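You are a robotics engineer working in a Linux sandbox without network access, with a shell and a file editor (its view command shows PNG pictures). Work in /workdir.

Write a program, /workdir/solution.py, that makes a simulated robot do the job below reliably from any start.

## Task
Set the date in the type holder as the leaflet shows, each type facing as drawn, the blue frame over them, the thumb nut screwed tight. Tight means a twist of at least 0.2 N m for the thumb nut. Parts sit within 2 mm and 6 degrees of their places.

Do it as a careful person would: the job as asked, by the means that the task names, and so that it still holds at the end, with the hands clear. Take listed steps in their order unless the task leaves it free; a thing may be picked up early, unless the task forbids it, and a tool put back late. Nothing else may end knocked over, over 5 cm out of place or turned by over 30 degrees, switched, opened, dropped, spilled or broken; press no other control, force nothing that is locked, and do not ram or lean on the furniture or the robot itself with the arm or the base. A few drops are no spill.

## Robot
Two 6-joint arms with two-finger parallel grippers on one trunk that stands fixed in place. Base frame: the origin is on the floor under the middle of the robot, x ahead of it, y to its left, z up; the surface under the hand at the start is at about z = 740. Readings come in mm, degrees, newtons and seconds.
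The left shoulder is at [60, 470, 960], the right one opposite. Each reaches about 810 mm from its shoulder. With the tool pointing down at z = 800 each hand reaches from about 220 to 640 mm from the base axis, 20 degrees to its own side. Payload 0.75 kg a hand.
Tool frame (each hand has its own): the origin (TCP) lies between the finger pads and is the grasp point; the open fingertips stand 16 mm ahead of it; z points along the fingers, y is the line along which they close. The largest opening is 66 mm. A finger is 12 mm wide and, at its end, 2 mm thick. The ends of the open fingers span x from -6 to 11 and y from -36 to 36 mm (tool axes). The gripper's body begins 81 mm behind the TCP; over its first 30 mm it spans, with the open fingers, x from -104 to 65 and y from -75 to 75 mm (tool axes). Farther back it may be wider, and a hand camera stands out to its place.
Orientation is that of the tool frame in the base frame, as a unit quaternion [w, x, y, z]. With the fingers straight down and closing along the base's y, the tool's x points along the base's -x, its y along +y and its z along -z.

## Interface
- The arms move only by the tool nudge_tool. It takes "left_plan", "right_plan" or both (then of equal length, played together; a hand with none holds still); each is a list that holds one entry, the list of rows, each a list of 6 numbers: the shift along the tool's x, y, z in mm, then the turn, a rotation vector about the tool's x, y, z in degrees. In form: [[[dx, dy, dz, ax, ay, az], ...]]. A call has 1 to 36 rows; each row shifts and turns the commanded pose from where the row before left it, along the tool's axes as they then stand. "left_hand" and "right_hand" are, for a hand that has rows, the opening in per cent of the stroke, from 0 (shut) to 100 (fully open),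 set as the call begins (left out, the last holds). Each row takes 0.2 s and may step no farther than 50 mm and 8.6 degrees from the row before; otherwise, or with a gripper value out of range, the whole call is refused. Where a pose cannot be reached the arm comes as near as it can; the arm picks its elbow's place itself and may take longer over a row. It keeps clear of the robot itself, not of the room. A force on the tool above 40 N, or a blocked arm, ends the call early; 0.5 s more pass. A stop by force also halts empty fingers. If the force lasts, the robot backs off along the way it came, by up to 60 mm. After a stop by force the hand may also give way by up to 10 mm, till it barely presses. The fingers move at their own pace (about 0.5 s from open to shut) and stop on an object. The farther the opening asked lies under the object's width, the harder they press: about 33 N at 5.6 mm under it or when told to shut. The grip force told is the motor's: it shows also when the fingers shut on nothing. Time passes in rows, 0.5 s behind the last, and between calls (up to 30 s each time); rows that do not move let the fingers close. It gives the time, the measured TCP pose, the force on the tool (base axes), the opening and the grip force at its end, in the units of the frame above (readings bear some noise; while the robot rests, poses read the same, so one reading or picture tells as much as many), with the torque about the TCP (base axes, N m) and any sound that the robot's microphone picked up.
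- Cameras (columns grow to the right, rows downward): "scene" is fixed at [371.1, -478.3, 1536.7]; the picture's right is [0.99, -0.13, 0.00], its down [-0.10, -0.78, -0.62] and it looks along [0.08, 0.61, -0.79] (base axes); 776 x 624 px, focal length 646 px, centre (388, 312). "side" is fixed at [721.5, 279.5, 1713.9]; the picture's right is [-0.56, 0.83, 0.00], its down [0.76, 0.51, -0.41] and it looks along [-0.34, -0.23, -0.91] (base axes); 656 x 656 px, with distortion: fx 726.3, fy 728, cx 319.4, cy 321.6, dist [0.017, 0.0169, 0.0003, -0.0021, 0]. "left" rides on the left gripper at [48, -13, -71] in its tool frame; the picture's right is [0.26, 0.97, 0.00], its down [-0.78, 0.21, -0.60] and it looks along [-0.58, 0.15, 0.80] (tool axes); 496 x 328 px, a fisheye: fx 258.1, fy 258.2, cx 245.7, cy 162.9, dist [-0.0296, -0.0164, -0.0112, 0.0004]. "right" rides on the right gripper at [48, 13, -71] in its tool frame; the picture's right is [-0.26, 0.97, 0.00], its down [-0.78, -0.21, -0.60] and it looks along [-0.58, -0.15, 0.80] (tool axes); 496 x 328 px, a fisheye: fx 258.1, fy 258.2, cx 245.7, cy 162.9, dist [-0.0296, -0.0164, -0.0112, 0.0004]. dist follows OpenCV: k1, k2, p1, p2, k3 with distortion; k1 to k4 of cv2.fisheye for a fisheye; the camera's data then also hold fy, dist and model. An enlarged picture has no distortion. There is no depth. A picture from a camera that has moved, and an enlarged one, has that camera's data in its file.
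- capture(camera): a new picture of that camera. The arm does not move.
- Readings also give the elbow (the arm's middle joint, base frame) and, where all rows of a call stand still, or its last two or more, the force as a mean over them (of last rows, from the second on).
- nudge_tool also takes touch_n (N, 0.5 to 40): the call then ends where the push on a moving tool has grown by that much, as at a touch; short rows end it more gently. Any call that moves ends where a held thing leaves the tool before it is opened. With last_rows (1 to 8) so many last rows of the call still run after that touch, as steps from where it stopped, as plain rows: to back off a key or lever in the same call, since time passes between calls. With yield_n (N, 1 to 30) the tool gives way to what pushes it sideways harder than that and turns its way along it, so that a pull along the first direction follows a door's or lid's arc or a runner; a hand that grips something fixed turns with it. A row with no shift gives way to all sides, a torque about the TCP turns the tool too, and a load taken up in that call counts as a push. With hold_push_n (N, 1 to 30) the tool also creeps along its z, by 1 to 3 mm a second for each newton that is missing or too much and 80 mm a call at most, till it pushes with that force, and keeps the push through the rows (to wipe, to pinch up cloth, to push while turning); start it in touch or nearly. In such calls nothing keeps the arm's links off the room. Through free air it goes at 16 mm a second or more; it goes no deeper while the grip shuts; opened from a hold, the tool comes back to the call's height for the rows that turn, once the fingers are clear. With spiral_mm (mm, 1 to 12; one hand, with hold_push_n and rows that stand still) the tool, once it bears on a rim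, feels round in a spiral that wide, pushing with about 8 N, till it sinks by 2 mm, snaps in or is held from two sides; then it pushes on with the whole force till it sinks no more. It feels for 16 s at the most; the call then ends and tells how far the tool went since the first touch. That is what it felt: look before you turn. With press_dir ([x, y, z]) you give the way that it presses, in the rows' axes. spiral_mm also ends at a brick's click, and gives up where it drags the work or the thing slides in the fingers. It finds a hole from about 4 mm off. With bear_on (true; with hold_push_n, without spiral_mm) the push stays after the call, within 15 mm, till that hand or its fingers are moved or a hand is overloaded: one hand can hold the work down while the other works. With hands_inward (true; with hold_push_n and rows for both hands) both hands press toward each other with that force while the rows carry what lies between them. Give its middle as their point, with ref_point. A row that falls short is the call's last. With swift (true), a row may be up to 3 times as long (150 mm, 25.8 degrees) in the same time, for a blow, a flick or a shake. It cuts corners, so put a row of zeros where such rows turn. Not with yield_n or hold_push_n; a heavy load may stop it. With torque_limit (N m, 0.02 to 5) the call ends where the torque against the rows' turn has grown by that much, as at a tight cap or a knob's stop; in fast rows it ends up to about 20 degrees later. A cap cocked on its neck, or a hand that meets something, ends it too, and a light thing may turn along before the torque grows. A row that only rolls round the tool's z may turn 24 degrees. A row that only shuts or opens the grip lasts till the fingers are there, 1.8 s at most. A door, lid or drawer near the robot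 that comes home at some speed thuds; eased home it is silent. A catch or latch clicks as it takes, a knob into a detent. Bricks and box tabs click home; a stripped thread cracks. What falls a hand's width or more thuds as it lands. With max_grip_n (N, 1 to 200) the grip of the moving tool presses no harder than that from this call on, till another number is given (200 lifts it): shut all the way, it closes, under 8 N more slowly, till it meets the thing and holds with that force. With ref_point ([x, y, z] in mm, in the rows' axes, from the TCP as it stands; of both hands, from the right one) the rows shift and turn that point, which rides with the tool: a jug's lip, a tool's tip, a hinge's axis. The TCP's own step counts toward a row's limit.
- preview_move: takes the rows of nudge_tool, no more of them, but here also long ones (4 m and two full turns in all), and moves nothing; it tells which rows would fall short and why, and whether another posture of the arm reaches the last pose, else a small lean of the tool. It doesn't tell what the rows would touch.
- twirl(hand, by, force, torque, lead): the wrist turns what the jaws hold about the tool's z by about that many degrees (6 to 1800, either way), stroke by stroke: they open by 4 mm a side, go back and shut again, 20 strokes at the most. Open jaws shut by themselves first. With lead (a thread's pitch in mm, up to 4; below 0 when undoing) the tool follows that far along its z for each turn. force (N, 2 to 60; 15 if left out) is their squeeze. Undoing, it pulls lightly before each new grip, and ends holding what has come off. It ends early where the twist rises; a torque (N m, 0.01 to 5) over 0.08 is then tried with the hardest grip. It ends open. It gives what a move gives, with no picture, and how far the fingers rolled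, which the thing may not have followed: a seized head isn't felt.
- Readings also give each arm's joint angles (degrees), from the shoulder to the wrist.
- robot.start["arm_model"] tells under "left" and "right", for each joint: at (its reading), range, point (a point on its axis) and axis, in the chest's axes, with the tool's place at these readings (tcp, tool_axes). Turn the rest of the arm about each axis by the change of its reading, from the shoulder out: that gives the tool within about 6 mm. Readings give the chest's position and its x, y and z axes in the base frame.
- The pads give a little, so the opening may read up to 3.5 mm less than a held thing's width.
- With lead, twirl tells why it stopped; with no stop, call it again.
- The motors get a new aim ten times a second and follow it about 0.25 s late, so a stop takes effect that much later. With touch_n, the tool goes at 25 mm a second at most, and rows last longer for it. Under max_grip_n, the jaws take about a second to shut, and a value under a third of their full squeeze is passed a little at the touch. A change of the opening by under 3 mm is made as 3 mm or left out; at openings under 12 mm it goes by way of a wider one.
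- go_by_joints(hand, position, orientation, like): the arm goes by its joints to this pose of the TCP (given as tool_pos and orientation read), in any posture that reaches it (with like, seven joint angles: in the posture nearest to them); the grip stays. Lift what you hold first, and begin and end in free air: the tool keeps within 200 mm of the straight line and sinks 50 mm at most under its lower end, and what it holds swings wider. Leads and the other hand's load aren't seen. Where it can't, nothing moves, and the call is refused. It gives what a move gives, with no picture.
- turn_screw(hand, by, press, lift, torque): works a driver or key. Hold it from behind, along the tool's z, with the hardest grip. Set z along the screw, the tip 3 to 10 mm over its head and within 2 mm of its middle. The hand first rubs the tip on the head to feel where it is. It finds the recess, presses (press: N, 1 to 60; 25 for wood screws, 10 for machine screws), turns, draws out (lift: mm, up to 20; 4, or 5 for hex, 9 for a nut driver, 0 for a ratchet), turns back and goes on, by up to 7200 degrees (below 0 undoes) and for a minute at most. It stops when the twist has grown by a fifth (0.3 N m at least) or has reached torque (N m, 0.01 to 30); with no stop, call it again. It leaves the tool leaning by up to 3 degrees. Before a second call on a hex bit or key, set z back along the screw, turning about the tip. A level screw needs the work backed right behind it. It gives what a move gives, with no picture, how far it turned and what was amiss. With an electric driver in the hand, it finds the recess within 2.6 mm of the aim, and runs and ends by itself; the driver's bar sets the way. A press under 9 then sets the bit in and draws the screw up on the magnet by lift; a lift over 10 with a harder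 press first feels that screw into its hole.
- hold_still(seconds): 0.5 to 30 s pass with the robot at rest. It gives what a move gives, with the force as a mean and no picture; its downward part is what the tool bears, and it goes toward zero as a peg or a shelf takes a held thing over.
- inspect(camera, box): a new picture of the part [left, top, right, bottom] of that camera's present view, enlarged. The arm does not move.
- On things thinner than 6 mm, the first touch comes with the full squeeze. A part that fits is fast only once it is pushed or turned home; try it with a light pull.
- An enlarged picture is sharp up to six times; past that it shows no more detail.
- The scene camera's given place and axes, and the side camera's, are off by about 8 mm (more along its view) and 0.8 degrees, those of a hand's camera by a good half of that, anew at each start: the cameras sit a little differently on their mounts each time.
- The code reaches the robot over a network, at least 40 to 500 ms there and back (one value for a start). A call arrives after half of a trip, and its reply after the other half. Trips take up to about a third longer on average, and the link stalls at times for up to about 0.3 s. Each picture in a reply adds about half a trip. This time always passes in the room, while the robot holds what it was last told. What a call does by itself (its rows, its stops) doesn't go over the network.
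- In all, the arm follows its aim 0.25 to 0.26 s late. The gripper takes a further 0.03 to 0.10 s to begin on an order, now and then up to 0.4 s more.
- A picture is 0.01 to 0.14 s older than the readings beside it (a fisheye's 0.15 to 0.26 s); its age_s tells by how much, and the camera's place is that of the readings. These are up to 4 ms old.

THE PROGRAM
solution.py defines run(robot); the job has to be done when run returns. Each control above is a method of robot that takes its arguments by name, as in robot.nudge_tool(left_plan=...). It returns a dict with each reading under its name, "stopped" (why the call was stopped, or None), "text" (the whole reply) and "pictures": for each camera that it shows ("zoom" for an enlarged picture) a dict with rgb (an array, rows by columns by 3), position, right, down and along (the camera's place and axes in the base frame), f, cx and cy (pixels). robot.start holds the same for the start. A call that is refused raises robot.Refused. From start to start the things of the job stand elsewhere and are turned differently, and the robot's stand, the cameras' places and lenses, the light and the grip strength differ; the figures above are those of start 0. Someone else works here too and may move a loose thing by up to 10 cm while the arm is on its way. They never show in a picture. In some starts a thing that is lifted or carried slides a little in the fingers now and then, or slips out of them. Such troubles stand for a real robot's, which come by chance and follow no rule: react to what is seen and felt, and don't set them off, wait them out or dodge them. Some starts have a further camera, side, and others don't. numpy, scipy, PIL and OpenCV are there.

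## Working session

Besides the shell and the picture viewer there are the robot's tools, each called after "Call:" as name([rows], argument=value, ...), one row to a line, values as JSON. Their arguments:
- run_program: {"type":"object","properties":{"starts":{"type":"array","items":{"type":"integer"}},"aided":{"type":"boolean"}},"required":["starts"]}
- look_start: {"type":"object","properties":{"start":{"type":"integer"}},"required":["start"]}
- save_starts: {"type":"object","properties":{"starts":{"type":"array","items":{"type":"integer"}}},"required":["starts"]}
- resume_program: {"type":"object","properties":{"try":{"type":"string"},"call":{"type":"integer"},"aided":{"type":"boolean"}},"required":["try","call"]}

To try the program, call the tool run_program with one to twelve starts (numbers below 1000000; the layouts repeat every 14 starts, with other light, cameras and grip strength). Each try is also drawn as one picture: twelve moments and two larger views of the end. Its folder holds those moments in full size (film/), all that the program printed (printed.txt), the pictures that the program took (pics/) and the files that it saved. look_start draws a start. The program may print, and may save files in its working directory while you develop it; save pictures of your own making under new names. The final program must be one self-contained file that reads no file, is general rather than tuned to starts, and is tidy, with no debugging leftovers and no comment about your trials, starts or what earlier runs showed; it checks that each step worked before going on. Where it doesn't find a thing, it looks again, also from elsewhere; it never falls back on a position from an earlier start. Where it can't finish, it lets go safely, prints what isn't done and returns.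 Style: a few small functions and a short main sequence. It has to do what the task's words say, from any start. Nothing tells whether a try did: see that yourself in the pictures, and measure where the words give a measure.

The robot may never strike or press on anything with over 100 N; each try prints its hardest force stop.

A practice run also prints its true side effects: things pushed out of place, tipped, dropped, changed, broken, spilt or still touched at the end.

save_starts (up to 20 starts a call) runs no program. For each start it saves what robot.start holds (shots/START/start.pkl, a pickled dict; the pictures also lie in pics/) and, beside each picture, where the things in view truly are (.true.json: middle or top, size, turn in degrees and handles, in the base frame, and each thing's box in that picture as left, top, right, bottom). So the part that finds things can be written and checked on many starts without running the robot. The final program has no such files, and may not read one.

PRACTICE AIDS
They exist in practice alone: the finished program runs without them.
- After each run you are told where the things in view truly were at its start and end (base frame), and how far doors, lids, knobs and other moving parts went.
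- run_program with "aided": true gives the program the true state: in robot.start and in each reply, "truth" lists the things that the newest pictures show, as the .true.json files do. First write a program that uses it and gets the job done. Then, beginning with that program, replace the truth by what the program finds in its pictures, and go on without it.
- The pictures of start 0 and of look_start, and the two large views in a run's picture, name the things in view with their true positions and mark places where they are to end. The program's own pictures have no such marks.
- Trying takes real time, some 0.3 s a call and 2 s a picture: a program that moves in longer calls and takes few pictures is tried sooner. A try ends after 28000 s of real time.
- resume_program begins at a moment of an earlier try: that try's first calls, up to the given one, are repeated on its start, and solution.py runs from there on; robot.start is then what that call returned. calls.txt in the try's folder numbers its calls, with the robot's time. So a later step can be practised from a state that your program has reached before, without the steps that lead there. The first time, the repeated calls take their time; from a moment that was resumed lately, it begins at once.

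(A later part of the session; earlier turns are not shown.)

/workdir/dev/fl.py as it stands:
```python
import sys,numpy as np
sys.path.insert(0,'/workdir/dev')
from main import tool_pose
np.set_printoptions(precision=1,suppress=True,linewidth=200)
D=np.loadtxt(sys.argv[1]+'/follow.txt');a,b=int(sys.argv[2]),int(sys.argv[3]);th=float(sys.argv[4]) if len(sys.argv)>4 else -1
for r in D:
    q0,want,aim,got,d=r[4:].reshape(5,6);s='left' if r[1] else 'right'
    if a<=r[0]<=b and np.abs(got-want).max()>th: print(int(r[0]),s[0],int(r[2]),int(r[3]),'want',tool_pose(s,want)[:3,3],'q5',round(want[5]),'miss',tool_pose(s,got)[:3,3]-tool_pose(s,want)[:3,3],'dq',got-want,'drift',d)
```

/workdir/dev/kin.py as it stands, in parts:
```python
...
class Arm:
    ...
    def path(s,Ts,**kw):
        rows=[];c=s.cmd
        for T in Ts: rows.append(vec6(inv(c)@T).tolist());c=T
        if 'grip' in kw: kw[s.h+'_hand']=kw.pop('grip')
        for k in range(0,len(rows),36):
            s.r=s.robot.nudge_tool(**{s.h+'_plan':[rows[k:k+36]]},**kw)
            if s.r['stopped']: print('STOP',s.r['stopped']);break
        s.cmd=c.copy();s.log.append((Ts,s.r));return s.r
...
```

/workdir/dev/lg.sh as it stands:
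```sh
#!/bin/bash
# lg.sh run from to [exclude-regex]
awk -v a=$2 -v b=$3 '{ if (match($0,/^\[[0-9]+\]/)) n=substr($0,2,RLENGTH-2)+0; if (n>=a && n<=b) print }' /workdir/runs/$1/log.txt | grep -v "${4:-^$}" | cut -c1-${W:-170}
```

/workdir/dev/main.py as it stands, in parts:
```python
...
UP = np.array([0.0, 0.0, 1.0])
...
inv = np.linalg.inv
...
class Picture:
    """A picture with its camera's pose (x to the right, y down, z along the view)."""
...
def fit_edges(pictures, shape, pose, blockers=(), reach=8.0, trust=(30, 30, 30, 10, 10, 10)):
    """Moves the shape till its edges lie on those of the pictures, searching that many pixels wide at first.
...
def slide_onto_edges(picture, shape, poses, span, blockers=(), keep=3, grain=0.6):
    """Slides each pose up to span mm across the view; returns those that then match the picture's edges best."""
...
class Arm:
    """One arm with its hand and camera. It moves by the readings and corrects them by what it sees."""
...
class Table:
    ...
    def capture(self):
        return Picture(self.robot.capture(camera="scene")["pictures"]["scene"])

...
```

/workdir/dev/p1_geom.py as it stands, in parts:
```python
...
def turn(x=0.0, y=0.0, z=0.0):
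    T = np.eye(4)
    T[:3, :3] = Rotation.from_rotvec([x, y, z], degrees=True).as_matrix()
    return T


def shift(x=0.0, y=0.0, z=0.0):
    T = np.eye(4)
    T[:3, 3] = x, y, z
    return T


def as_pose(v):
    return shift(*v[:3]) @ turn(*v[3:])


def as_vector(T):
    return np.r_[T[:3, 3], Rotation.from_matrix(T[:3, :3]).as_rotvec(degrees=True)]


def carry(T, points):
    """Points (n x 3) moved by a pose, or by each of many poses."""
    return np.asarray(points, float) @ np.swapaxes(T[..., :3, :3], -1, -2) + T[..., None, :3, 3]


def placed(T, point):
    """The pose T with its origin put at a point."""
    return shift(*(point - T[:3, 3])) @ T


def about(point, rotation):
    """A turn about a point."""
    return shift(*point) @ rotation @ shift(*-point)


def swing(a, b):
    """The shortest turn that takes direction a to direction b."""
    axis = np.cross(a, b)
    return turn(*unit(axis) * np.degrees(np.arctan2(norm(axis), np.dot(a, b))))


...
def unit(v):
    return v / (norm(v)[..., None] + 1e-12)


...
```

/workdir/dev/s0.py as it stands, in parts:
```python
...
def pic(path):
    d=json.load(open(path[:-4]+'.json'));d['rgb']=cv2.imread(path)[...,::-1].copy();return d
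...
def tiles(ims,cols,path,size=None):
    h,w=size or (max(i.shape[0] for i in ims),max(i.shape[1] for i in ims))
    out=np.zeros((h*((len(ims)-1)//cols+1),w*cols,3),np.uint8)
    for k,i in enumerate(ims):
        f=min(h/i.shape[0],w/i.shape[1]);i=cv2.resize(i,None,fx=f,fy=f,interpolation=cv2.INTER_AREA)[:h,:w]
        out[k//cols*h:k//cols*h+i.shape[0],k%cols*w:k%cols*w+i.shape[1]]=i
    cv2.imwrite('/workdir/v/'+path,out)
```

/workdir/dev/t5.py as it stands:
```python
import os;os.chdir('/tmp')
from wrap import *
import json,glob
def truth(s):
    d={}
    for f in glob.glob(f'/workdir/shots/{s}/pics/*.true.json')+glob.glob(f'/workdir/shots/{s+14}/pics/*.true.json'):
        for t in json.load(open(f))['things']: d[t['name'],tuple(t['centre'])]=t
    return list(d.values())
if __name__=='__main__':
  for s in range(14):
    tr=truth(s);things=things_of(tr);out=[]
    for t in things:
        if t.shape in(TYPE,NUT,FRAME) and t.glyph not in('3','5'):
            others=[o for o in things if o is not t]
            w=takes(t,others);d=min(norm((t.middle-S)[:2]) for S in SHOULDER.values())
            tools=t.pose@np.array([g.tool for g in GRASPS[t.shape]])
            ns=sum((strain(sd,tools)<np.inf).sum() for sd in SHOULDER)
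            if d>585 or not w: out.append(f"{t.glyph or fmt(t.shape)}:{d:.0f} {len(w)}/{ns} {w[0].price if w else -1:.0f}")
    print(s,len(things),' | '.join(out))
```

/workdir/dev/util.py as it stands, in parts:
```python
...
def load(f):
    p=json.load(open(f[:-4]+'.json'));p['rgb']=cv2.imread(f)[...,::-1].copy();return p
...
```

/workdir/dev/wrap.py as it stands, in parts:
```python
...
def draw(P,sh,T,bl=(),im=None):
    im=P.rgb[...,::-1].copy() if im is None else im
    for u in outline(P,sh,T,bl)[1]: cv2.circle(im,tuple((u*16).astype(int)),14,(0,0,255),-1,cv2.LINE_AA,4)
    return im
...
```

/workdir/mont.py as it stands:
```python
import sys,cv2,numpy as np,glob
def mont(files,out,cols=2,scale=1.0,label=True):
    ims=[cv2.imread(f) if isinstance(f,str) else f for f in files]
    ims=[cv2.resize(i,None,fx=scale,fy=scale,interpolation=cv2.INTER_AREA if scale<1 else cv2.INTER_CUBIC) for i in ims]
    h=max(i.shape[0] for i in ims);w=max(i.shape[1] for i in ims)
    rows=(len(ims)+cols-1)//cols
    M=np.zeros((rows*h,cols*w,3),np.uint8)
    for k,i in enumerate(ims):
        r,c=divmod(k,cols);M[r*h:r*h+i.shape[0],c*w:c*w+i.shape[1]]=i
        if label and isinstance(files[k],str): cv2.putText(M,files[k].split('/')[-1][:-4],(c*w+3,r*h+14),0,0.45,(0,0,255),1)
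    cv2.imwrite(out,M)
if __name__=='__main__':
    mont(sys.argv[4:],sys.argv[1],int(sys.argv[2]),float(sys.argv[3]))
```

View /workdir/v/a.png

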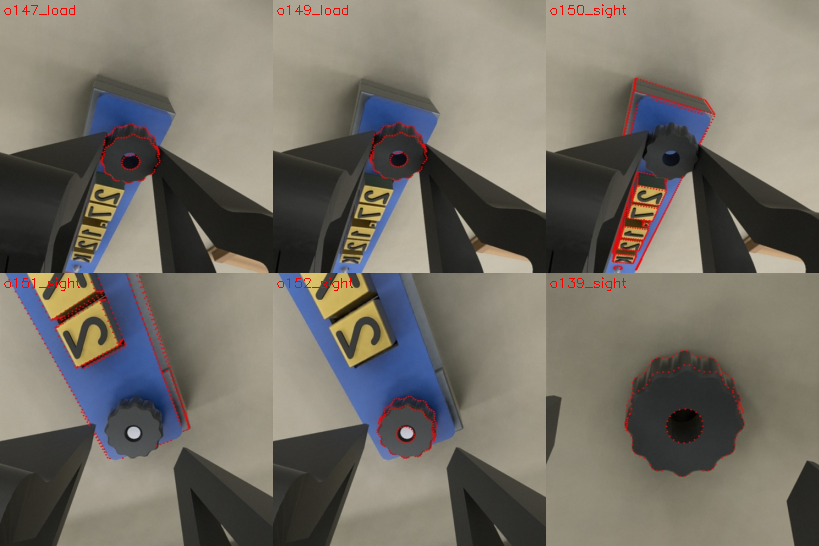

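```bash
cd /workdir; cp solution.py dev/sol_wrap.py; cat > solution.py <<'EOF'
import sys;sys.path.insert(0,'/workdir/dev')
from wrap import *
def show(tag,r):
    t=r.get('truth');t=(t['things'] if isinstance(t,dict) else t) if t else []
    nut=[x for x in t if x['name']=='thumb nut']
    print(tag,np.array(r['left_tool_pos']),'F',np.array(r['left_contact_force']),'T',r['left_ft_torque'],'gap',r['left_finger_gap'],r.get('stopped'),r.get('sound'),[ (x['centre'],x['yaw'],x.get('tilt')) for x in nut])
def run(robot):
    print(robot.start['text'][-600:]); print([k for k in robot.start])
    r=robot.capture(camera='scene');print([x for x in r['truth'] if x['name']=='thumb nut'] if not isinstance(r['truth'],dict) else r['truth']['things'][0:12])
    for k in range(8):
        r=robot.nudge_tool(left_plan=[[[0,0,1.25*8/360,0,0,8]]*3],torque_limit=0.2)
        c=robot.capture(camera='scene');r['truth']=c['truth'];show(k,r)
        print([l for l in r['text'].split('\n') if not l.startswith(('left_','right_','chest'))])
EOF
```

```text
(no output)
```

Call:
resume_program(try="024_start20", call=489, aided=true)

```text
start 20: the program ran to its end; ended at 793 s after 17 calls; force stops 1, the hardest at 48 N; side effects: date nut is still touched; picture: runs/025_start20/film.png
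truly, at the start (base frame, mm): type holder middle [417.0, 153.0, 761.0], turned -178.0 degrees; figure one type middle [438.0, 33.0, 755.0], turned -66.0 degrees; letter kay type middle [297.0, -36.0, 755.0], turned -87.0 degrees; figure two type middle [616.0, -165.0, 755.0], turned -132.0 degrees; figure seven type middle [336.0, -131.0, 755.0], turned -86.0 degrees; figure two type middle [553.0, 19.0, 755.0], turned 106.0 degrees; blue clamp frame middle [440.0, 383.0, 758.0], turned -96.0 degrees; thumb nut middle [512.0, 89.0, 746.0], turned 104.0 degrees; figure five type middle [476.0, -126.0, 763.0], turned -90.0 degrees; type board middle [505.0, -195.0, 744.0], turned -90.0 degrees; figure three type middle [534.0, -195.0, 763.0], turned -90.0 degrees; frame rest middle [440.0, 383.0, 748.0], turned -96.0 degrees; blue dosing cup middle [515.0, 570.0, 758.0], turned -90.0 degrees; steel hopper middle [625.0, 550.0, 786.0], turned -90.0 degrees; blue dosing cup middle [440.0, 615.0, 758.0], turned -90.0 degrees
truly, at the end (base frame, mm): type holder middle [431.0, 144.0, 761.0], turned -178.0 degrees; figure one type middle [399.0, 143.0, 767.0], turned -179.0 degrees; letter kay type middle [443.0, 144.0, 767.0], turned -178.0 degrees; figure two type middle [354.0, 142.0, 767.0], turned -178.0 degrees; figure seven type middle [372.0, 142.0, 767.0], turned -178.0 degrees; figure two type middle [418.0, 144.0, 767.0], turned -178.0 degrees; blue clamp frame middle [399.0, 144.0, 768.0], turned 2.0 degrees; thumb nut middle [311.0, 140.0, 781.0], turned 21.0 degrees; frame rest middle [440.0, 383.0, 748.0], turned -96.0 degrees; figure five type middle [476.0, -126.0, 763.0], turned -90.0 degrees; type board middle [505.0, -195.0, 744.0], turned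 -90.0 degrees; figure three type middle [534.0, -195.0, 763.0], turned -90.0 degrees
', 'left_contact_force', 'left_ft_torque', 'left_finger_gap', 'left_grip_force', 'left_joint angles', 'left_elbow', 'right_tool_pos', 'right_orientation', 'right_contact_force', 'right_ft_torque', 'right_finger_gap', 'right_grip_force', 'right_joint angles', 'right_elbow', "left joints allow a turn about the tool's z of", 'chest position', 'chest axes', 'stops so far', 'truth', 'pictures', 'arm_model']
[{'name': 'thumb nut', 'centre': [310.0, 140.0, 784.0], 'size': [28.0, 28.0, 12.0], 'yaw': -147.0, 'tilt': 174, 'foot_top_z': [776.0, 792.0]}]
0 [312.2 136.6 794.4] F [-1.6  0.4  1.4] T [-0.05, -0.02, 0.0] gap 25.5 None None [([310.0, 140.0, 783.0], -171.0, 174)]
['time_s: 783.7', "left joints allow a turn about the tool's z of: [210.0, -130.0]", 'stops so far: 1, the hardest at 48 N']
1 [311.8 135.8 794.2] F [-3.9  1.8  2.1] T [-0.1, -0.12, 0.06] gap 25.5 None None [([310.0, 140.0, 783.0], 165.0, 174)]
['time_s: 785.0', "left joints allow a turn about the tool's z of: [190.0, -160.0]", 'stops so far: 1, the hardest at 48 N']
2 [311.3 135.7 794.2] F [-1.8 -0.3  0.4] T [-0.09, -0.07, 0.05] gap 25.5 None None [([310.0, 140.0, 783.0], 141.0, 174)]
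['time_s: 786.4', "left joints allow a turn about the tool's z of: [160.0, -180.0]", 'stops so far: 1, the hardest at 48 N']
3 [310.8 135.2 794.1] F [-1.5 -0.4  1.7] T [-0.02, 0.0, 0.06] gap 25.5 None None [([311.0, 140.0, 783.0], 117.0, 174)]
['time_s: 787.7', "left joints allow a turn about the tool's z of: [140.0, -200.0]", 'stops so far: 1, the hardest at 48 N']
4 [310.  135.  793.8] F [-1.6 -3.4  1.6] T [-0.07, 0.01, 0.02] gap 25.5 None None [([311.0, 140.0, 783.0], 93.0, 174)]
['time_s: 789.0', "left joints allow a turn about the tool's z of: [120.0, -230.0]", 'stops so far: 1, the hardest at 48 N']
5 [309.1 135.8 793.2] F [-1.3 -2.4  1.4] T [-0.06, 0.03, 0.09] gap 25.5 None None [([311.0, 140.0, 782.0], 69.0, 174)]
['time_s: 790.3', "left joints allow a turn about the tool's z of: [90.0, -250.0]", 'stops so far: 1, the hardest at 48 N']
6 [308.8 136.1 792.8] F [-0.3 -3.7  0.9] T [0.0, 0.11, 0.18] gap 25.5 None None [([311.0, 140.0, 781.0], 45.0, 174)]
['time_s: 791.5', "left joints allow a turn about the tool's z of: [70.0, -280.0]", 'stops so far: 1, the hardest at 48 N']
7 [308.9 137.  792.8] F [-3.1 -0.1  1.8] T [-0.08, 0.06, 0.1] gap 25.5 None None [([311.0, 140.0, 781.0], 21.0, 173)]
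['time_s: 792.8', "left joints allow a turn about the tool's z of: [40.0, -300.0]", 'stops so far: 1, the hardest at 48 N']
```

```bash
cd /workdir; dev/lg.sh 024_start20 325 446 "examine\|hover\| load "; python3 - <<'EOF'
import json
for s in (20,29,0,1,2,3):
    try:
        t=json.load(open(f'/workdir/shots/{s}/pics/000_scene.true.json'))
        t=t['things'] if isinstance(t,dict) else t
        print(s,[x for x in t if 'nut' in x['name']])
    except Exception as e: print(s,e)
EOF
```

```text
[325] sight 114 left shape 0.88 gap 63.00 in tool [ 0.4 -0.1 28.4] off [-8.4 12.4  1.9] [-0.2  1.4  1.6]
[329] grip 48.00 47.60 [-0.3  0.  -0.7  0.1 -0.3  0. ]
[337] MOVE 6 fit NUT None [503.8  99.2 746. ] left 24.81 0.00 27 [300.8 152.1 777.7   0.    0.  -88.5]
[341] sight 116 left NUT 0.84 gap 49.80 in tool [  4.7  -3.7 103.6] off [0. 0. 0.] [0. 0. 0.]
[343] sight 117 left NUT 0.56 gap 49.80 in tool [-0.6  2.6 91.6] off [-20.7  17.    8.3] [-7.1 -8.  -0. ]
[343] FAILED a part is not where it was
[348] MOVE 6 fit NUT None [503.9  98.9 746. ] left 25.23 0.00 27 [300.8 152.1 777.7   0.    0.  -88.5]
[352] sight 119 left NUT 0.81 gap 49.80 in tool [ 5.3 -4.2 63.1] off [0. 0. 0.] [0. 0. 0.]
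[354] sight 120 left NUT 0.76 gap 49.80 in tool [-6.1  1.3 19.9] off [-7.5 10.8  0.4] [-1.7  0.9  0. ]
[364] sight 121 left NUT 0.75 gap 42.90 in tool [-3.8  3.1 15.7] off [-7.9 10.5  1.7] [-1.6  1.2  0. ]
[370] grip 25.80 27 [ 6.4 -0.7  3.9  0.2  0.5  0.2]
[373] sight 123 left shape 0.88 gap 25.80 in tool [-97.2  -9.6  59.7] off [-7.7 10.5  0.8] [-1.6  1.   0. ]
[379] sight 125 left shape 0.88 gap 25.50 in tool [-94.4   0.8  53.5] off [-10.3  11.2   1. ] [-1.7  1.   1.5]
[385] sight 127 left shape 0.90 gap 25.50 in tool [-93.6   2.8  54.9] off [-10.5  11.6   1. ] [-3.2  1.   1.6]
[391] sight 129 left shape 0.88 gap 25.50 in tool [-93.2   2.1  55.8] off [-10.6  12.3   0.9] [-3.2  1.1  1.7]
[396] FAILED the hand did not come to rest over the holder
    nudge_tool time_s: 630.2 | left joints allow a turn about the tool's z of: [230.0, -110.0] | stops so far: 1, the hardest at 48 N | stopped in row 3 (left hand): the 
[399] FAILED the left arm was stopped: stopped in row 3 (left hand): the force on the tool passed its limit at 48 N (the readings are from after the stop); the commanded 
[409] set down 7 104.00
[418] MOVE 6 set_down NUT None [558.3  65.5 746. ] left 72.95 20.00 27 [450.  60. 740.   0.   0.  40.]
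[421] sight 133 left NUT 0.86 gap 50.10 in tool [-13.1  -1.3  93.8] off [0. 0. 0.] [0. 0. 0.]
[423] sight 134 left NUT 0.81 gap 50.10 in tool [-2.7 -1.5 46.1] off [-7.9 14.1  0.8] [-1.8  1.4  0. ]
[433] sight 135 left NUT 0.84 gap 42.30 in tool [-0.9  0.5 21.5] off [-7.3 14.2  1.4] [-1.7  1.8  0. ]
[439] grip 26.70 27 [ 2.2 -2.   0.6 -0.4  0.3  0.1]
[446] set down 7 0.99
20 [Errno 2] No such file or directory: '/workdir/shots/20/pics/000_scene.true.json'
29 [Errno 2] No such file or directory: '/workdir/shots/29/pics/000_scene.true.json'
0 [{'name': 'thumb nut', 'centre': [604.0, 59.0, 746.0], 'size': [28.0, 28.0, 12.0], 'yaw': -75.0, 'tilt': 0, 'foot_top_z': [740.0, 752.0], 'box': [491, 336, 510, 355]}]
1 [{'name': 'thumb nut', 'centre': [540.0, 108.0, 746.0], 'size': [28.0, 28.0, 12.0], 'yaw': -6.0, 'tilt': 0, 'foot_top_z': [740.0, 752.0], 'box': [494, 310, 510, 325]}]
2 [{'name': 'thumb nut', 'centre': [467.0, 247.0, 746.0], 'size': [28.0, 28.0, 12.0], 'yaw': -150.0, 'tilt': 0, 'foot_top_z': [740.0, 752.0], 'box': [302, 481, 330, 509]}]
3 [{'name': 'thumb nut', 'centre': [508.0, -12.0, 746.0], 'size': [28.0, 28.0, 12.0], 'yaw': 127.0, 'tilt': 0, 'foot_top_z': [740.0, 752.0], 'box': [311, 306, 332, 325]}]
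```

```bash
cd /workdir; dev/lg.sh 024_start29 255 285 "hover"; dev/lg.sh 024_start29 515 640 "hover\|examine"; python3 dev/fl.py runs/024_start29 264 276
```

```text
[255] sight 88 right TYPE 0.44 gap 38.00 in tool [ 43.4  43.6 121. ] off [0. 0. 0.] [0. 0. 0.]
[255] FAILED a part is not where it was
[259] examine 89 TYPE (0.94 1.24) K [ 587.6 -314.5  739.7    1.2    0.9  153.5]
[260] MOVE 4 set_down TYPE K [ 587.7 -313.9  754.5] right 37.63 20.00 15.40 [ 390.    0.  740.   -0.   -0. -160.]
[264] sight 90 right TYPE 0.72 gap 38.00 in tool [ 11.4  13.8 143.8] off [0. 0. 0.] [0. 0. 0.]
[266] sight 91 right TYPE 0.67 gap 40.00 in tool [ 3.8 -4.7 68.5] off [-15.1  -6.6  45.1] [-6.   5.4 -0. ]
    nudge_tool time_s: 484.7 | right joints allow a turn about the tool's z of: [80.0, -270.0] | stops so far: 1, the hardest at 40 N | stopped in row 6 (right hand): the
[275] FAILED the right arm was stopped: stopped in row 6 (right hand): the force on the tool passed its limit at 40 N (the readings are from after the stop); the commande
[281] examine 92 TYPE (0.96 1.26) K [ 570.2 -290.   738.     0.9   -1.3  174.4]
[282] MOVE 4 set_down TYPE K [ 568.9 -286.7  754.5] right 28.64 10.00 19.30 [ 390.    0.  740.   -0.   -0. -160.]
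[285] sight 93 right TYPE 0.84 gap 41.70 in tool [19.4 -9.4 98.8] off [0. 0. 0.] [0. 0. 0.]
[520] MOVE 7 tighten shape None [322.8 171.8 760.5] left 0.00 0.00 27 [355.4 287.9 777.7  -0.    0.  134.3]
[523] sight 168 left shape 0.73 gap 41.20 in tool [ 88.6 -20.2 119.1] off [0. 0. 0.] [0. 0. 0.]
[526] sight 169 left shape 0.56 gap 41.20 in tool [84.3 -3.5 71.9] off [-4.   1.  -3.4] [ 1.9  6.2 -0.5]
[526] FAILED a part is not where it was
[534] MOVE 7 tighten shape None [322.8 171.8 760.5] left 0.00 0.00 27 [355.4 287.8 777.7  -0.    0.   74.3]
[537] sight 175 left shape 0.77 gap 41.20 in tool [ 90.3 -18.5 117.8] off [0. 0. 0.] [0. 0. 0.]
[539] sight 176 left shape 0.62 gap 41.20 in tool [86.9 -6.3 74.7] off [-4.3 -5.6  0.4] [ 6.4  5.7 -0.1]
[541] sight 177 left NUT 0.76 gap 41.20 in tool [ 5.4 -5.2 36.8] off [-15.8  -5.3  -1.2] [5.6 3.3 0.9]
[546] stroke 7.76 False False 0.20 25.30 135.37 [364.8 291.4 796.6] [-1.4, -1.3, 2.7]
[550] sight 178 left NUT 0.70 gap 41.20 in tool [-0.2  0.5 19.1] off [-15.8  -5.3  -1.2] [5.6 3.3 0.9]
[555] stroke 6.62 False False 0.13 25.20 145.74 [363.2 292.8 798. ] [-2.0, -1.6, 0.0]
[560] sight 179 left NUT 0.74 gap 41.20 in tool [-2.5  0.6 21.4] off [-15.8  -5.3  -1.2] [5.6 3.3 0.9]
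[566] stroke 5.67 False False 0.03 25.20 157.15 [360.3 294.2 797.3] [1.3, 0.1, 0.2]
[571] sight 180 left NUT 0.76 gap 41.20 in tool [-1.7 -1.8 21.5] off [-15.8  -5.3  -1.2] [5.6 3.3 0.9]
[578] stroke 4.90 False False 0.16 25.40 138.85 [355.8 294.4 794.1] [-0.5, -2.1, 4.0]
[582] sight 181 left NUT 0.75 gap 41.40 in tool [-1.7 -1.9 19.7] off [-15.8  -5.3  -1.2] [5.6 3.3 0.9]
[587] stroke 3.56 False False 0.10 27.20 135.43 [354.2 295.2 794.6] [-2.7, 0.6, 3.4]
[591] sight 182 left NUT 0.75 gap 41.20 in tool [-2.4 -2.2 21.4] off [-15.8  -5.3  -1.2] [5.6 3.3 0.9]
[594] stroke 2.57 False False 0.07 27.30 153.35 [352.4 296.5 791.2] [1.9, -2.3, 5.0]
[599] sight 183 left NUT 0.78 gap 41.20 in tool [ 0.5 -0.3 18.8] off [-15.8  -5.3  -1.2] [5.6 3.3 0.9]
    nudge_tool time_s: 1147.2 | left joints allow a turn about the tool's z of: [50.0, -290.0] | stops so far: 1, the hardest at 40 N | stopped in row 34 (left hand): the
[601] stroke 1.51 False True 0.29 25.20 121.10 [350.5 296.1 791.4] [0.0, -0.5, 0.8]
[605] sight 184 left NUT 0.77 gap 41.20 in tool [-1.7 -2.9 19.8] off [-15.8  -5.3  -1.2] [5.6 3.3 0.9]
    nudge_tool time_s: 1166.5 | left joints allow a turn about the tool's z of: [320.0, -30.0] | stops so far: 1, the hardest at 40 N | stopped in row 8 (left hand): the 
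[609] stroke 0.65 True True 0.01 25.20 -143.63 [350.2 300.1 792.4] [-0.1, 1.0, -0.6]
265 r 1 12 want [ 597.7 -320.6  747.2] q5 93 miss [-0.1 -6.1  7.5] dq [-0.9 -1.1  0.6  0.6  0.8 -1.1] drift [ 0.4 -0.3  0.8 -0.1 -0.3  0.4]
268 r 1 3 want [ 601.2 -312.8  740.1] q5 95 miss [  6.6 -12.5  14.4] dq [-1.5 -1.6  0.5  0.6  0.3 -1.1] drift [ 0.2 -0.6  1.  -0.  -0.3  0.3]
269 r 1 3 want [ 601.2 -312.8  740.1] q5 95 miss [  8.8 -12.1  14.4] dq [-1.4 -1.3 -0.3  0.   0.5 -0. ] drift [ 0.  -0.8  1.1  0.  -0.2  0.1]
270 r 1 3 want [ 601.2 -312.8  740.1] q5 95 miss [  8.5 -11.9  14.3] dq [-1.5 -1.3 -0.2  0.3  0.5 -0.5] drift [-0.1 -1.1  1.1  0.  -0.2  0.1]
271 r 1 3 want [ 601.2 -312.8  740.1] q5 95 miss [  8.6 -11.8  14.3] dq [-1.4 -1.4 -0.   0.5  0.2 -0.4] drift [-0.3 -1.3  1.   0.  -0.1  0.1]
272 r 1 3 want [ 601.2 -312.8  740.1] q5 95 miss [  8.7 -11.8  14.3] dq [-1.5 -1.3 -0.1  0.6  0.3 -0.4] drift [-0.5 -1.5  1.   0.1 -0.1  0.1]
273 r 1 3 want [ 601.2 -312.8  740.1] q5 95 miss [  8.8 -11.8  14.3] dq [-1.4 -1.3 -0.2  0.   0.4  0.2] drift [-0.7 -1.5  1.   0.2 -0.1 -0. ]
274 r 1 3 want [ 601.2 -312.8  740.1] q5 95 miss [  8.9 -12.   14.1] dq [-1.5 -1.3 -0.2  0.4  0.4 -0.8] drift [-0.9 -1.5  0.9  0.2 -0.   0. ]
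```

```bash
cd /workdir/runs/024_start29; python3 ../../mont.py ../../v/a.png 3 0.6 o090_sight.jpg o091_sight.jpg o168_sight.jpg o169_sight.jpg o175_sight.jpg o176_sight.jpg
```

```text
(no output)
```

View /workdir/v/a.png

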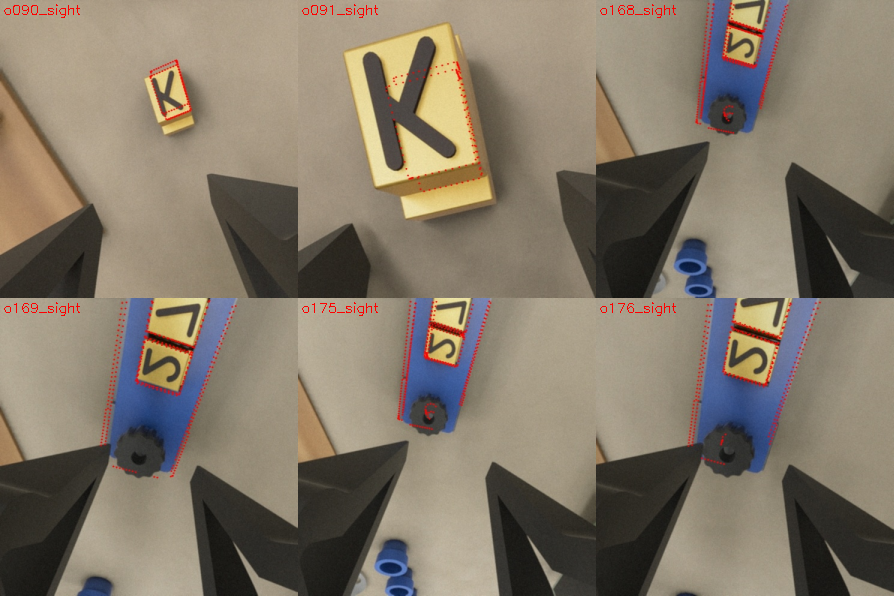

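```bash
cd /workdir; cat dev/s0.py; ls runs/024_start29/pics | sed -n '95,112p' | tr '\n' ' '; sed -n '258,268p' runs/024_start29/calls.txt
```

```text
from t5 import *
import cv2
def pic(path):
    d=json.load(open(path[:-4]+'.json'));d['rgb']=cv2.imread(path)[...,::-1].copy();return d
WIDE=[(int(p.split('start')[1].split('/')[0]),p) for p in sorted(glob.glob('/workdir/runs/022_start*/pics/*.png')) if ('scene' in p or 'side' in p) and '000_' not in p]
SHOTS=[(s,p) for s in range(20) for p in sorted(glob.glob(f'/workdir/shots/{s}/pics/000_s*.png'))]
def known(s):
    T=things_of(truth(s%14))
    return [t for k,t in enumerate(T) if not any(o.shape is t.shape and norm(o.middle-t.middle)<5 for o in T[:k])]
def tiles(ims,cols,path,size=None):
    h,w=size or (max(i.shape[0] for i in ims),max(i.shape[1] for i in ims))
    out=np.zeros((h*((len(ims)-1)//cols+1),w*cols,3),np.uint8)
    for k,i in enumerate(ims):
        f=min(h/i.shape[0],w/i.shape[1]);i=cv2.resize(i,None,fx=f,fy=f,interpolation=cv2.INTER_AREA)[:h,:w]
        out[k//cols*h:k//cols*h+i.shape[0],k%cols*w:k%cols*w+i.shape[1]]=i
    cv2.imwrite('/workdir/v/'+path,out)
158_zoom.json 158_zoom.png 161_zoom.json 161_zoom.png 165_zoom.json 165_zoom.png 171_zoom.json 171_zoom.png 180_scene.json 180_scene.png 181_zoom.json 181_zoom.png 185_zoom.json 185_zoom.png 188_zoom.json 188_zoom.png 191_zoom.json 191_zoom.png 258 454.4 s capture
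259 454.8 s inspect
260 455.6 s capture
261 457.8 s nudge_tool
262 465.8 s nudge_tool
263 467.5 s nudge_tool
264 467.7 s inspect
265 471.1 s nudge_tool
266 471.3 s inspect
267 473.6 s nudge_tool
268 474.9 s nudge_tool
```

```bash
cd /workdir/dev; mkdir -p /tmp/w; cat > u1.py <<'EOF'
import os;os.chdir('/tmp/w')
from s0 import *
d=pic('/workdir/runs/024_start29/pics/264_zoom.png');P=Picture(d);print(d['rgb'].shape,P.f)
T=as_pose(np.array([587.6,-314.5,740,0,0,153.5]))
middle=carry(T,[TYPE.middle])[0];span=36
poses=[shift(*unit(middle-P.eye)*depth)@about(T[:3,3],turn(z=a))@T for depth in np.linspace(-.7,.7,5)*span for a in (-10,0,10)]
starts,shrink=slide_onto_edges(P,TYPE,poses,span,(),15);print(shrink)
ims=[draw(P,TYPE,T)]
for s in starts:
    p,f=fit_edges([P],TYPE,s,(),3*shrink+2)
    print(as_vector(s)-as_vector(T),as_vector(p)-as_vector(T),round(f,2));ims.append(draw(P,TYPE,p))
tiles([i[80:330,150:420] for i in ims[:8]],4,'a.png')
EOF
python3 u1.py
```

```text
(496, 496, 3) 314.5
1.0
```

View /workdir/v/a.png

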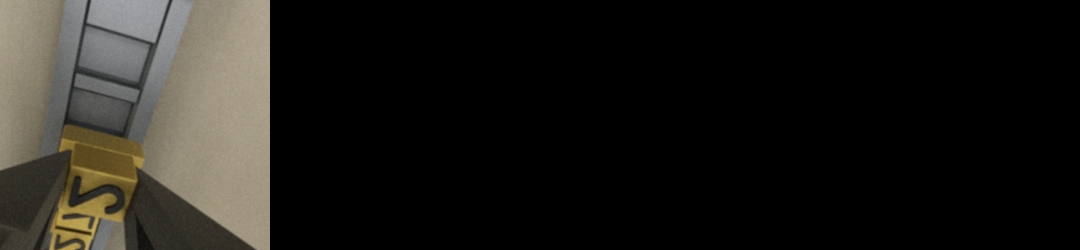

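```bash
cd /workdir/dev; cat >> s0.py <<'EOF'
def source(overlay):
    """the saved picture that an overlay was drawn on"""
    o=cv2.imread(overlay);best=(1e9,None)
    for f in glob.glob(os.path.dirname(overlay)+'/pics/*.png'):
        i=cv2.imread(f)
        if i.shape==o.shape: best=min(best,(np.abs(i[::4,::4].astype(int)-o[::4,::4]).mean(),f))
    return best[1]
EOF
sed -i "s#pic('/workdir/runs/024_start29/pics/264_zoom.png')#pic(source('/workdir/runs/024_start29/o090_sight.jpg'))#" u1.py; python3 u1.py
```

```text
(496, 496, 3) 514.3
2.2293479894277315
[ 28.2  22.8 -44.  -10.8  -7.9   9.9] [ 29.6  25.2 -61.1  -5.4  -8.1   5.3] 0.77
[ 24.1  17.  -15.6  -8.8  -7.6  -0.2] [21.6 12.7 -6.5 -3.7  1.9  4.9] 0.98
[ 25.5  19.8 -29.6  -8.9  -7.8  -0.1] [ 26.9  21.3 -38.5  -6.5 -14.2   4.5] 0.9
[ 28.7  23.4 -44.9  -9.6  -8.3  -0.1] [ 27.9  23.5 -41.   -6.   -9.6   5. ] 0.72
[ 25.5  18.5 -28.8 -10.   -6.8  10. ] [ 26.8  21.3 -38.4  -6.5 -14.1   4.5] 0.88
[ 24.   16.9 -15.2  -9.7  -6.9  10. ] [ 24.7  17.7 -25.9  -5.1  -6.8   5.2] 0.81
[ -4.8 -46.5  26.9   0.7  23.3  10.5] [ -5.7 -46.9  20.8   2.2  22.1   8.1] 0.47
[ -4.1 -43.5  38.3   0.9  23.1  10.5] [ -5.  -43.8  36.4   2.2  22.6   8. ] 0.42
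[21.9 13.3 -1.1 -8.4 -6.9 -0.3] [22.2 13.9 -7.6 -5.4 -6.4  4.9] 0.92
[ -2.4 -36.8  36.3  -1.2  18.4   1.1] [ -3.2 -38.1  33.5   1.6  18.7   8.4] 0.33
[  3.7 -30.6 -17.1  -4.9  11.   -8.6] [  3.5 -28.9 -18.3  -1.1  10.6  -2.7] 0.32
[  3.7 -30.1  -4.9  -4.8  11.4  -8.6] [  3.  -28.3  -3.6  -1.3   9.8  -2.4] 0.34
[  3.7 -28.5   7.2  -4.6  11.3  -8.6] [  2.4 -28.2   5.5  -1.   10.9  -2.4] 0.29
[  4.5 -26.   18.7  -4.6  10.6  -8.7] [  1.8 -28.3  15.8   0.1  15.1  -2.9] 0.24
[  5.2 -22.9  30.1  -4.4   9.5  -8.8] [  5.4 -20.4  27.9  -1.4   9.2  -2.7] 0.22
```

View /workdir/v/a.png

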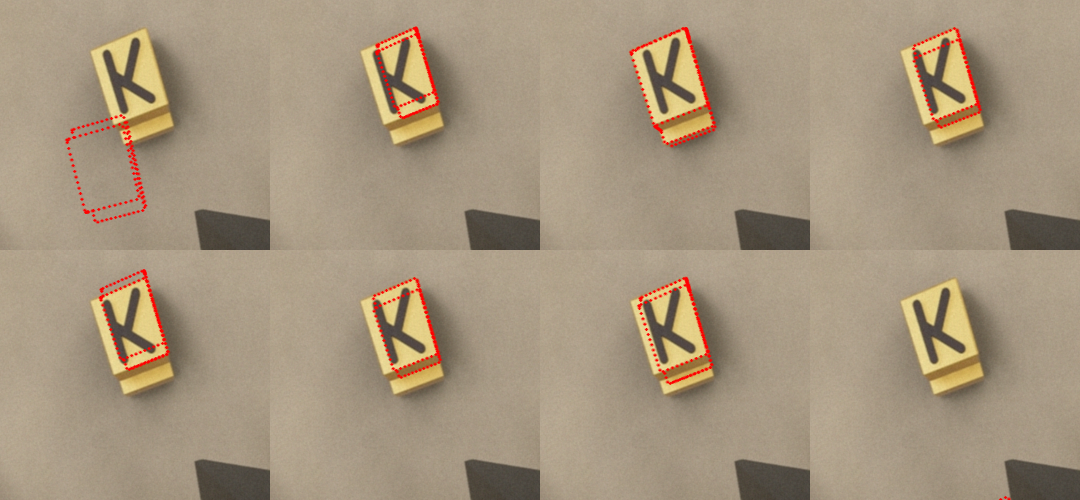

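```bash
cd /workdir/dev; df -h /workdir | tail -1; cat > u2.py <<'EOF'
import os;os.chdir('/tmp/w')
from s0 import *
R='/workdir/runs/024_start20/'
ims=[]
for o in ('o139_sight','o140_sight','o134_sight','o135_sight'):
    f=source(R+o+'.jpg');print(f);i=cv2.imread(f);ov=cv2.imread(R+o+'.jpg')
    m=(ov[...,2].astype(int)-ov[...,1]>90);ys,xs=np.nonzero(m);c=int(xs.mean()),int(ys.mean());h=135
    sl=np.s_[max(c[1]-h,0):c[1]+h,max(c[0]-h,0):c[0]+h]
    g=(np.clip((i/255.)**0.5*1.5-0.3,0,1)*255).astype(np.uint8);g2=g.copy();g2[m]=(0,0,255)
    ims.append(cv2.resize(g2[sl],None,fx=2,fy=2,interpolation=cv2.INTER_CUBIC))
tiles(ims,2,'a.png')
EOF
python3 u2.py
```

```text
/dev/vda        252G  2.6G   79G   4% /
/workdir/runs/024_start20/pics/504_zoom.png
/workdir/runs/024_start20/pics/508_zoom.png
/workdir/runs/024_start20/pics/468_zoom.png
/workdir/runs/024_start20/pics/478_zoom.png
```

View /workdir/v/a.png

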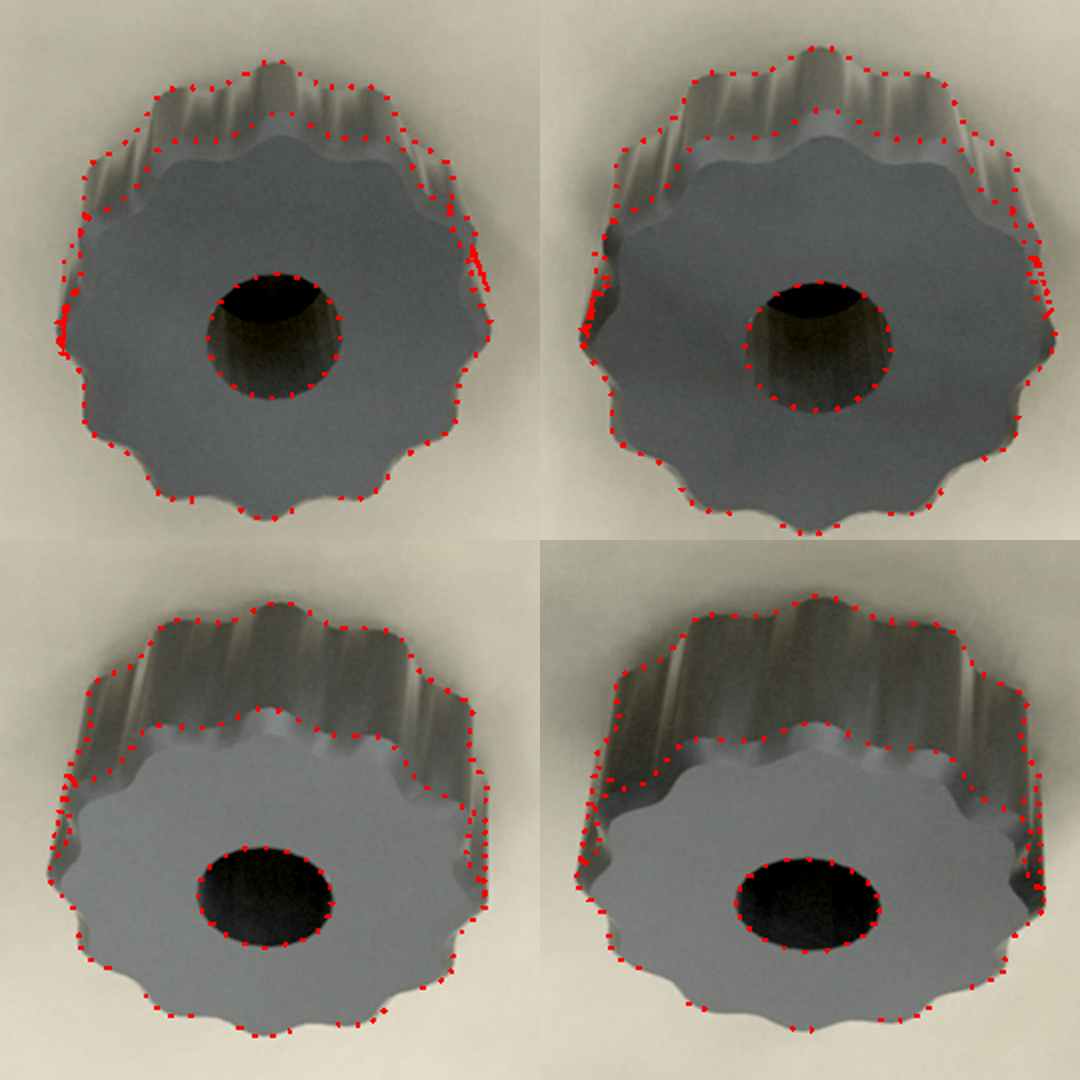

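```bash
cd /workdir; cat > solution.py <<'EOF'
import sys;sys.path.insert(0,'/workdir/dev')
from wrap import *
def show(robot,tag,r):
    c=robot.capture(camera='scene');t=c['truth'];t=t['things'] if isinstance(t,dict) else t
    print(tag,np.array(r['left_tool_pos']),'F',np.array(r['left_contact_force']),'T',r['left_ft_torque'][2],'gap',r['left_finger_gap'],r.get('stopped'),[ (x['centre'],x['yaw'],x.get('tilt')) for x in t if x['name']=='thumb nut'],[l for l in r['text'].split('\n') if 'sound' in l or 'hear' in l])
def run(robot):
    a=Arm.__new__(Arm);a.side='left';a.reply=robot.start
    R=a.reading;true=turn(-1.8,1,1.4)@R;print(true[:3,2]*57.3)
    v=as_vector(inv(true)@placed(swing(true[:3,2],-UP)@true,true[:3,3]))[3:];print(v)
    show(robot,'start',robot.start)
    r=robot.nudge_tool(left_plan=[[[0,0,0,*(v/4).tolist()]]*4],ref_point=[1,0,17]);show(robot,'level',r)
    for k in range(4):
        r=robot.nudge_tool(left_plan=[[[0,0,1.0,0,0,0]]*3]);show(robot,'down',r)
    for k in range(3):
        r=robot.nudge_tool(left_plan=[[[0,0,1.25*8/360,0,0,8]]*9],torque_limit=0.2);show(robot,'turn',r)
    for k in range(3):
        r=robot.nudge_tool(left_plan=[[[0,0,-1.5,0,0,0]]*4]);show(robot,'pull',r)
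EOF
```

```text
(no output)
```

Call:
resume_program(try="024_start20", call=488, aided=true)

```text
start 20: the program ran to its end; ended at 800 s after 23 calls; force stops 1, the hardest at 48 N; side effects: date nut is still touched; picture: runs/026_start20/film.png
truly, at the start (base frame, mm): type holder middle [417.0, 153.0, 761.0], turned -178.0 degrees; figure one type middle [438.0, 33.0, 755.0], turned -66.0 degrees; letter kay type middle [297.0, -36.0, 755.0], turned -87.0 degrees; figure two type middle [616.0, -165.0, 755.0], turned -132.0 degrees; figure seven type middle [336.0, -131.0, 755.0], turned -86.0 degrees; figure two type middle [553.0, 19.0, 755.0], turned 106.0 degrees; blue clamp frame middle [440.0, 383.0, 758.0], turned -96.0 degrees; thumb nut middle [512.0, 89.0, 746.0], turned 104.0 degrees; figure five type middle [476.0, -126.0, 763.0], turned -90.0 degrees; type board middle [505.0, -195.0, 744.0], turned -90.0 degrees; figure three type middle [534.0, -195.0, 763.0], turned -90.0 degrees; frame rest middle [440.0, 383.0, 748.0], turned -96.0 degrees; blue dosing cup middle [515.0, 570.0, 758.0], turned -90.0 degrees; steel hopper middle [625.0, 550.0, 786.0], turned -90.0 degrees; blue dosing cup middle [440.0, 615.0, 758.0], turned -90.0 degrees
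truly, at the end (base frame, mm): type holder middle [431.0, 144.0, 761.0], turned -178.0 degrees; figure one type middle [399.0, 143.0, 767.0], turned -179.0 degrees; letter kay type middle [443.0, 144.0, 767.0], turned -178.0 degrees; figure two type middle [354.0, 142.0, 767.0], turned -178.0 degrees; figure seven type middle [372.0, 142.0, 767.0], turned -178.0 degrees; figure two type middle [418.0, 144.0, 767.0], turned -178.0 degrees; blue clamp frame middle [399.0, 144.0, 768.0], turned 2.0 degrees; thumb nut middle [313.0, 139.0, 793.0], turned -4.0 degrees; frame rest middle [440.0, 383.0, 748.0], turned -96.0 degrees; figure five type middle [476.0, -126.0, 763.0], turned -90.0 degrees; type board middle [505.0, -195.0, 744.0], turned -90.0 degrees; figure three type middle [534.0, -195.0, 763.0], turned -90.0 degrees
[  2.3   5.2 -57. ]
[ 5.1  2.6 -0. ]
start [312.3 137.2 802.9] F [-1.3 -0.5 -1.4] T 0.02 gap 25.5 None [([310.0, 140.0, 791.0], -148.0, 174)] []
level [313.3 136.9 799.5] F [ 5.  -6.1 -3.7] T 0.0 gap 25.5 None [([311.0, 138.0, 789.0], -148.0, 179)] []
down [313.6 136.  799.2] F [ 1.5 -3.1 -1.1] T 0.12 gap 25.5 None [([312.0, 138.0, 788.0], -148.0, 179)] []
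down [313.9 136.1 798.8] F [ 0.4 -1.  -0.1] T 0.08 gap 25.5 None [([312.0, 138.0, 788.0], -148.0, 179)] []
down [314.8 135.  798.7] F [ 1.3 -1.4  1.3] T 0.1 gap 25.5 None [([313.0, 137.0, 788.0], -148.0, 180)] []
down [315.2 134.6 798.5] F [-1.2  0.8  7.5] T 0.06 gap 25.5 None [([314.0, 136.0, 787.0], -148.0, 180)] []
turn [315.  133.2 798.2] F [-0.1 -3.7  8. ] T 0.13 gap 25.5 None [([314.0, 137.0, 787.0], 140.0, 180)] []
turn [314.6 132.8 798.3] F [ 0.  -2.6  7.7] T 0.09 gap 25.5 None [([316.0, 136.0, 787.0], 68.0, 180)] []
turn [314.4 133.  798.3] F [-1.5  0.3  5.5] T 0.07 gap 25.5 None [([316.0, 133.0, 787.0], -4.0, 180)] []
pull [313.8 134.3 798.4] F [ 2.2 -3.6 -1.7] T 0.0 gap 25.5 None [([316.0, 135.0, 787.0], -4.0, 179)] []
pull [311.6 137.3 798.6] F [ 2.7 -3.6 -4.3] T -0.02 gap 25.5 None [([313.0, 138.0, 787.0], -4.0, 178)] []
pull [311.3 137.9 803.7] F [ 1.4 -3.5 -4. ] T 0.03 gap 25.5 None [([313.0, 139.0, 793.0], -4.0, 178)] []
```

```bash
cd /workdir; cat $(ls -d runs/*start20 | tail -1)/printed.txt
```

```text
[  2.3   5.2 -57. ]
[ 5.1  2.6 -0. ]
start [312.3 137.2 802.9] F [-1.3 -0.5 -1.4] T 0.02 gap 25.5 None [([310.0, 140.0, 791.0], -148.0, 174)] []
level [313.3 136.9 799.5] F [ 5.  -6.1 -3.7] T 0.0 gap 25.5 None [([311.0, 138.0, 789.0], -148.0, 179)] []
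down [313.6 136.  799.2] F [ 1.5 -3.1 -1.1] T 0.12 gap 25.5 None [([312.0, 138.0, 788.0], -148.0, 179)] []
down [313.9 136.1 798.8] F [ 0.4 -1.  -0.1] T 0.08 gap 25.5 None [([312.0, 138.0, 788.0], -148.0, 179)] []
down [314.8 135.  798.7] F [ 1.3 -1.4  1.3] T 0.1 gap 25.5 None [([313.0, 137.0, 788.0], -148.0, 180)] []
down [315.2 134.6 798.5] F [-1.2  0.8  7.5] T 0.06 gap 25.5 None [([314.0, 136.0, 787.0], -148.0, 180)] []
turn [315.  133.2 798.2] F [-0.1 -3.7  8. ] T 0.13 gap 25.5 None [([314.0, 137.0, 787.0], 140.0, 180)] []
turn [314.6 132.8 798.3] F [ 0.  -2.6  7.7] T 0.09 gap 25.5 None [([316.0, 136.0, 787.0], 68.0, 180)] []
turn [314.4 133.  798.3] F [-1.5  0.3  5.5] T 0.07 gap 25.5 None [([316.0, 133.0, 787.0], -4.0, 180)] []
pull [313.8 134.3 798.4] F [ 2.2 -3.6 -1.7] T 0.0 gap 25.5 None [([316.0, 135.0, 787.0], -4.0, 179)] []
pull [311.6 137.3 798.6] F [ 2.7 -3.6 -4.3] T -0.02 gap 25.5 None [([313.0, 138.0, 787.0], -4.0, 178)] []
pull [311.3 137.9 803.7] F [ 1.4 -3.5 -4. ] T 0.03 gap 25.5 None [([313.0, 139.0, 793.0], -4.0, 178)] []
```

```bash
cd /workdir; python3 - <<'EOF'
s=open('solution.py').read()
s=s.replace("    for k in range(4):\n        r=robot.nudge_tool(left_plan=[[[0,0,1.0,0,0,0]]*3])","    for k in range(2):\n        r=robot.nudge_tool(left_plan=[[[0,0,0.7,0,0,0]]*3])")
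open('solution.py','w').write(s)
EOF
```

```text
(no output)
```

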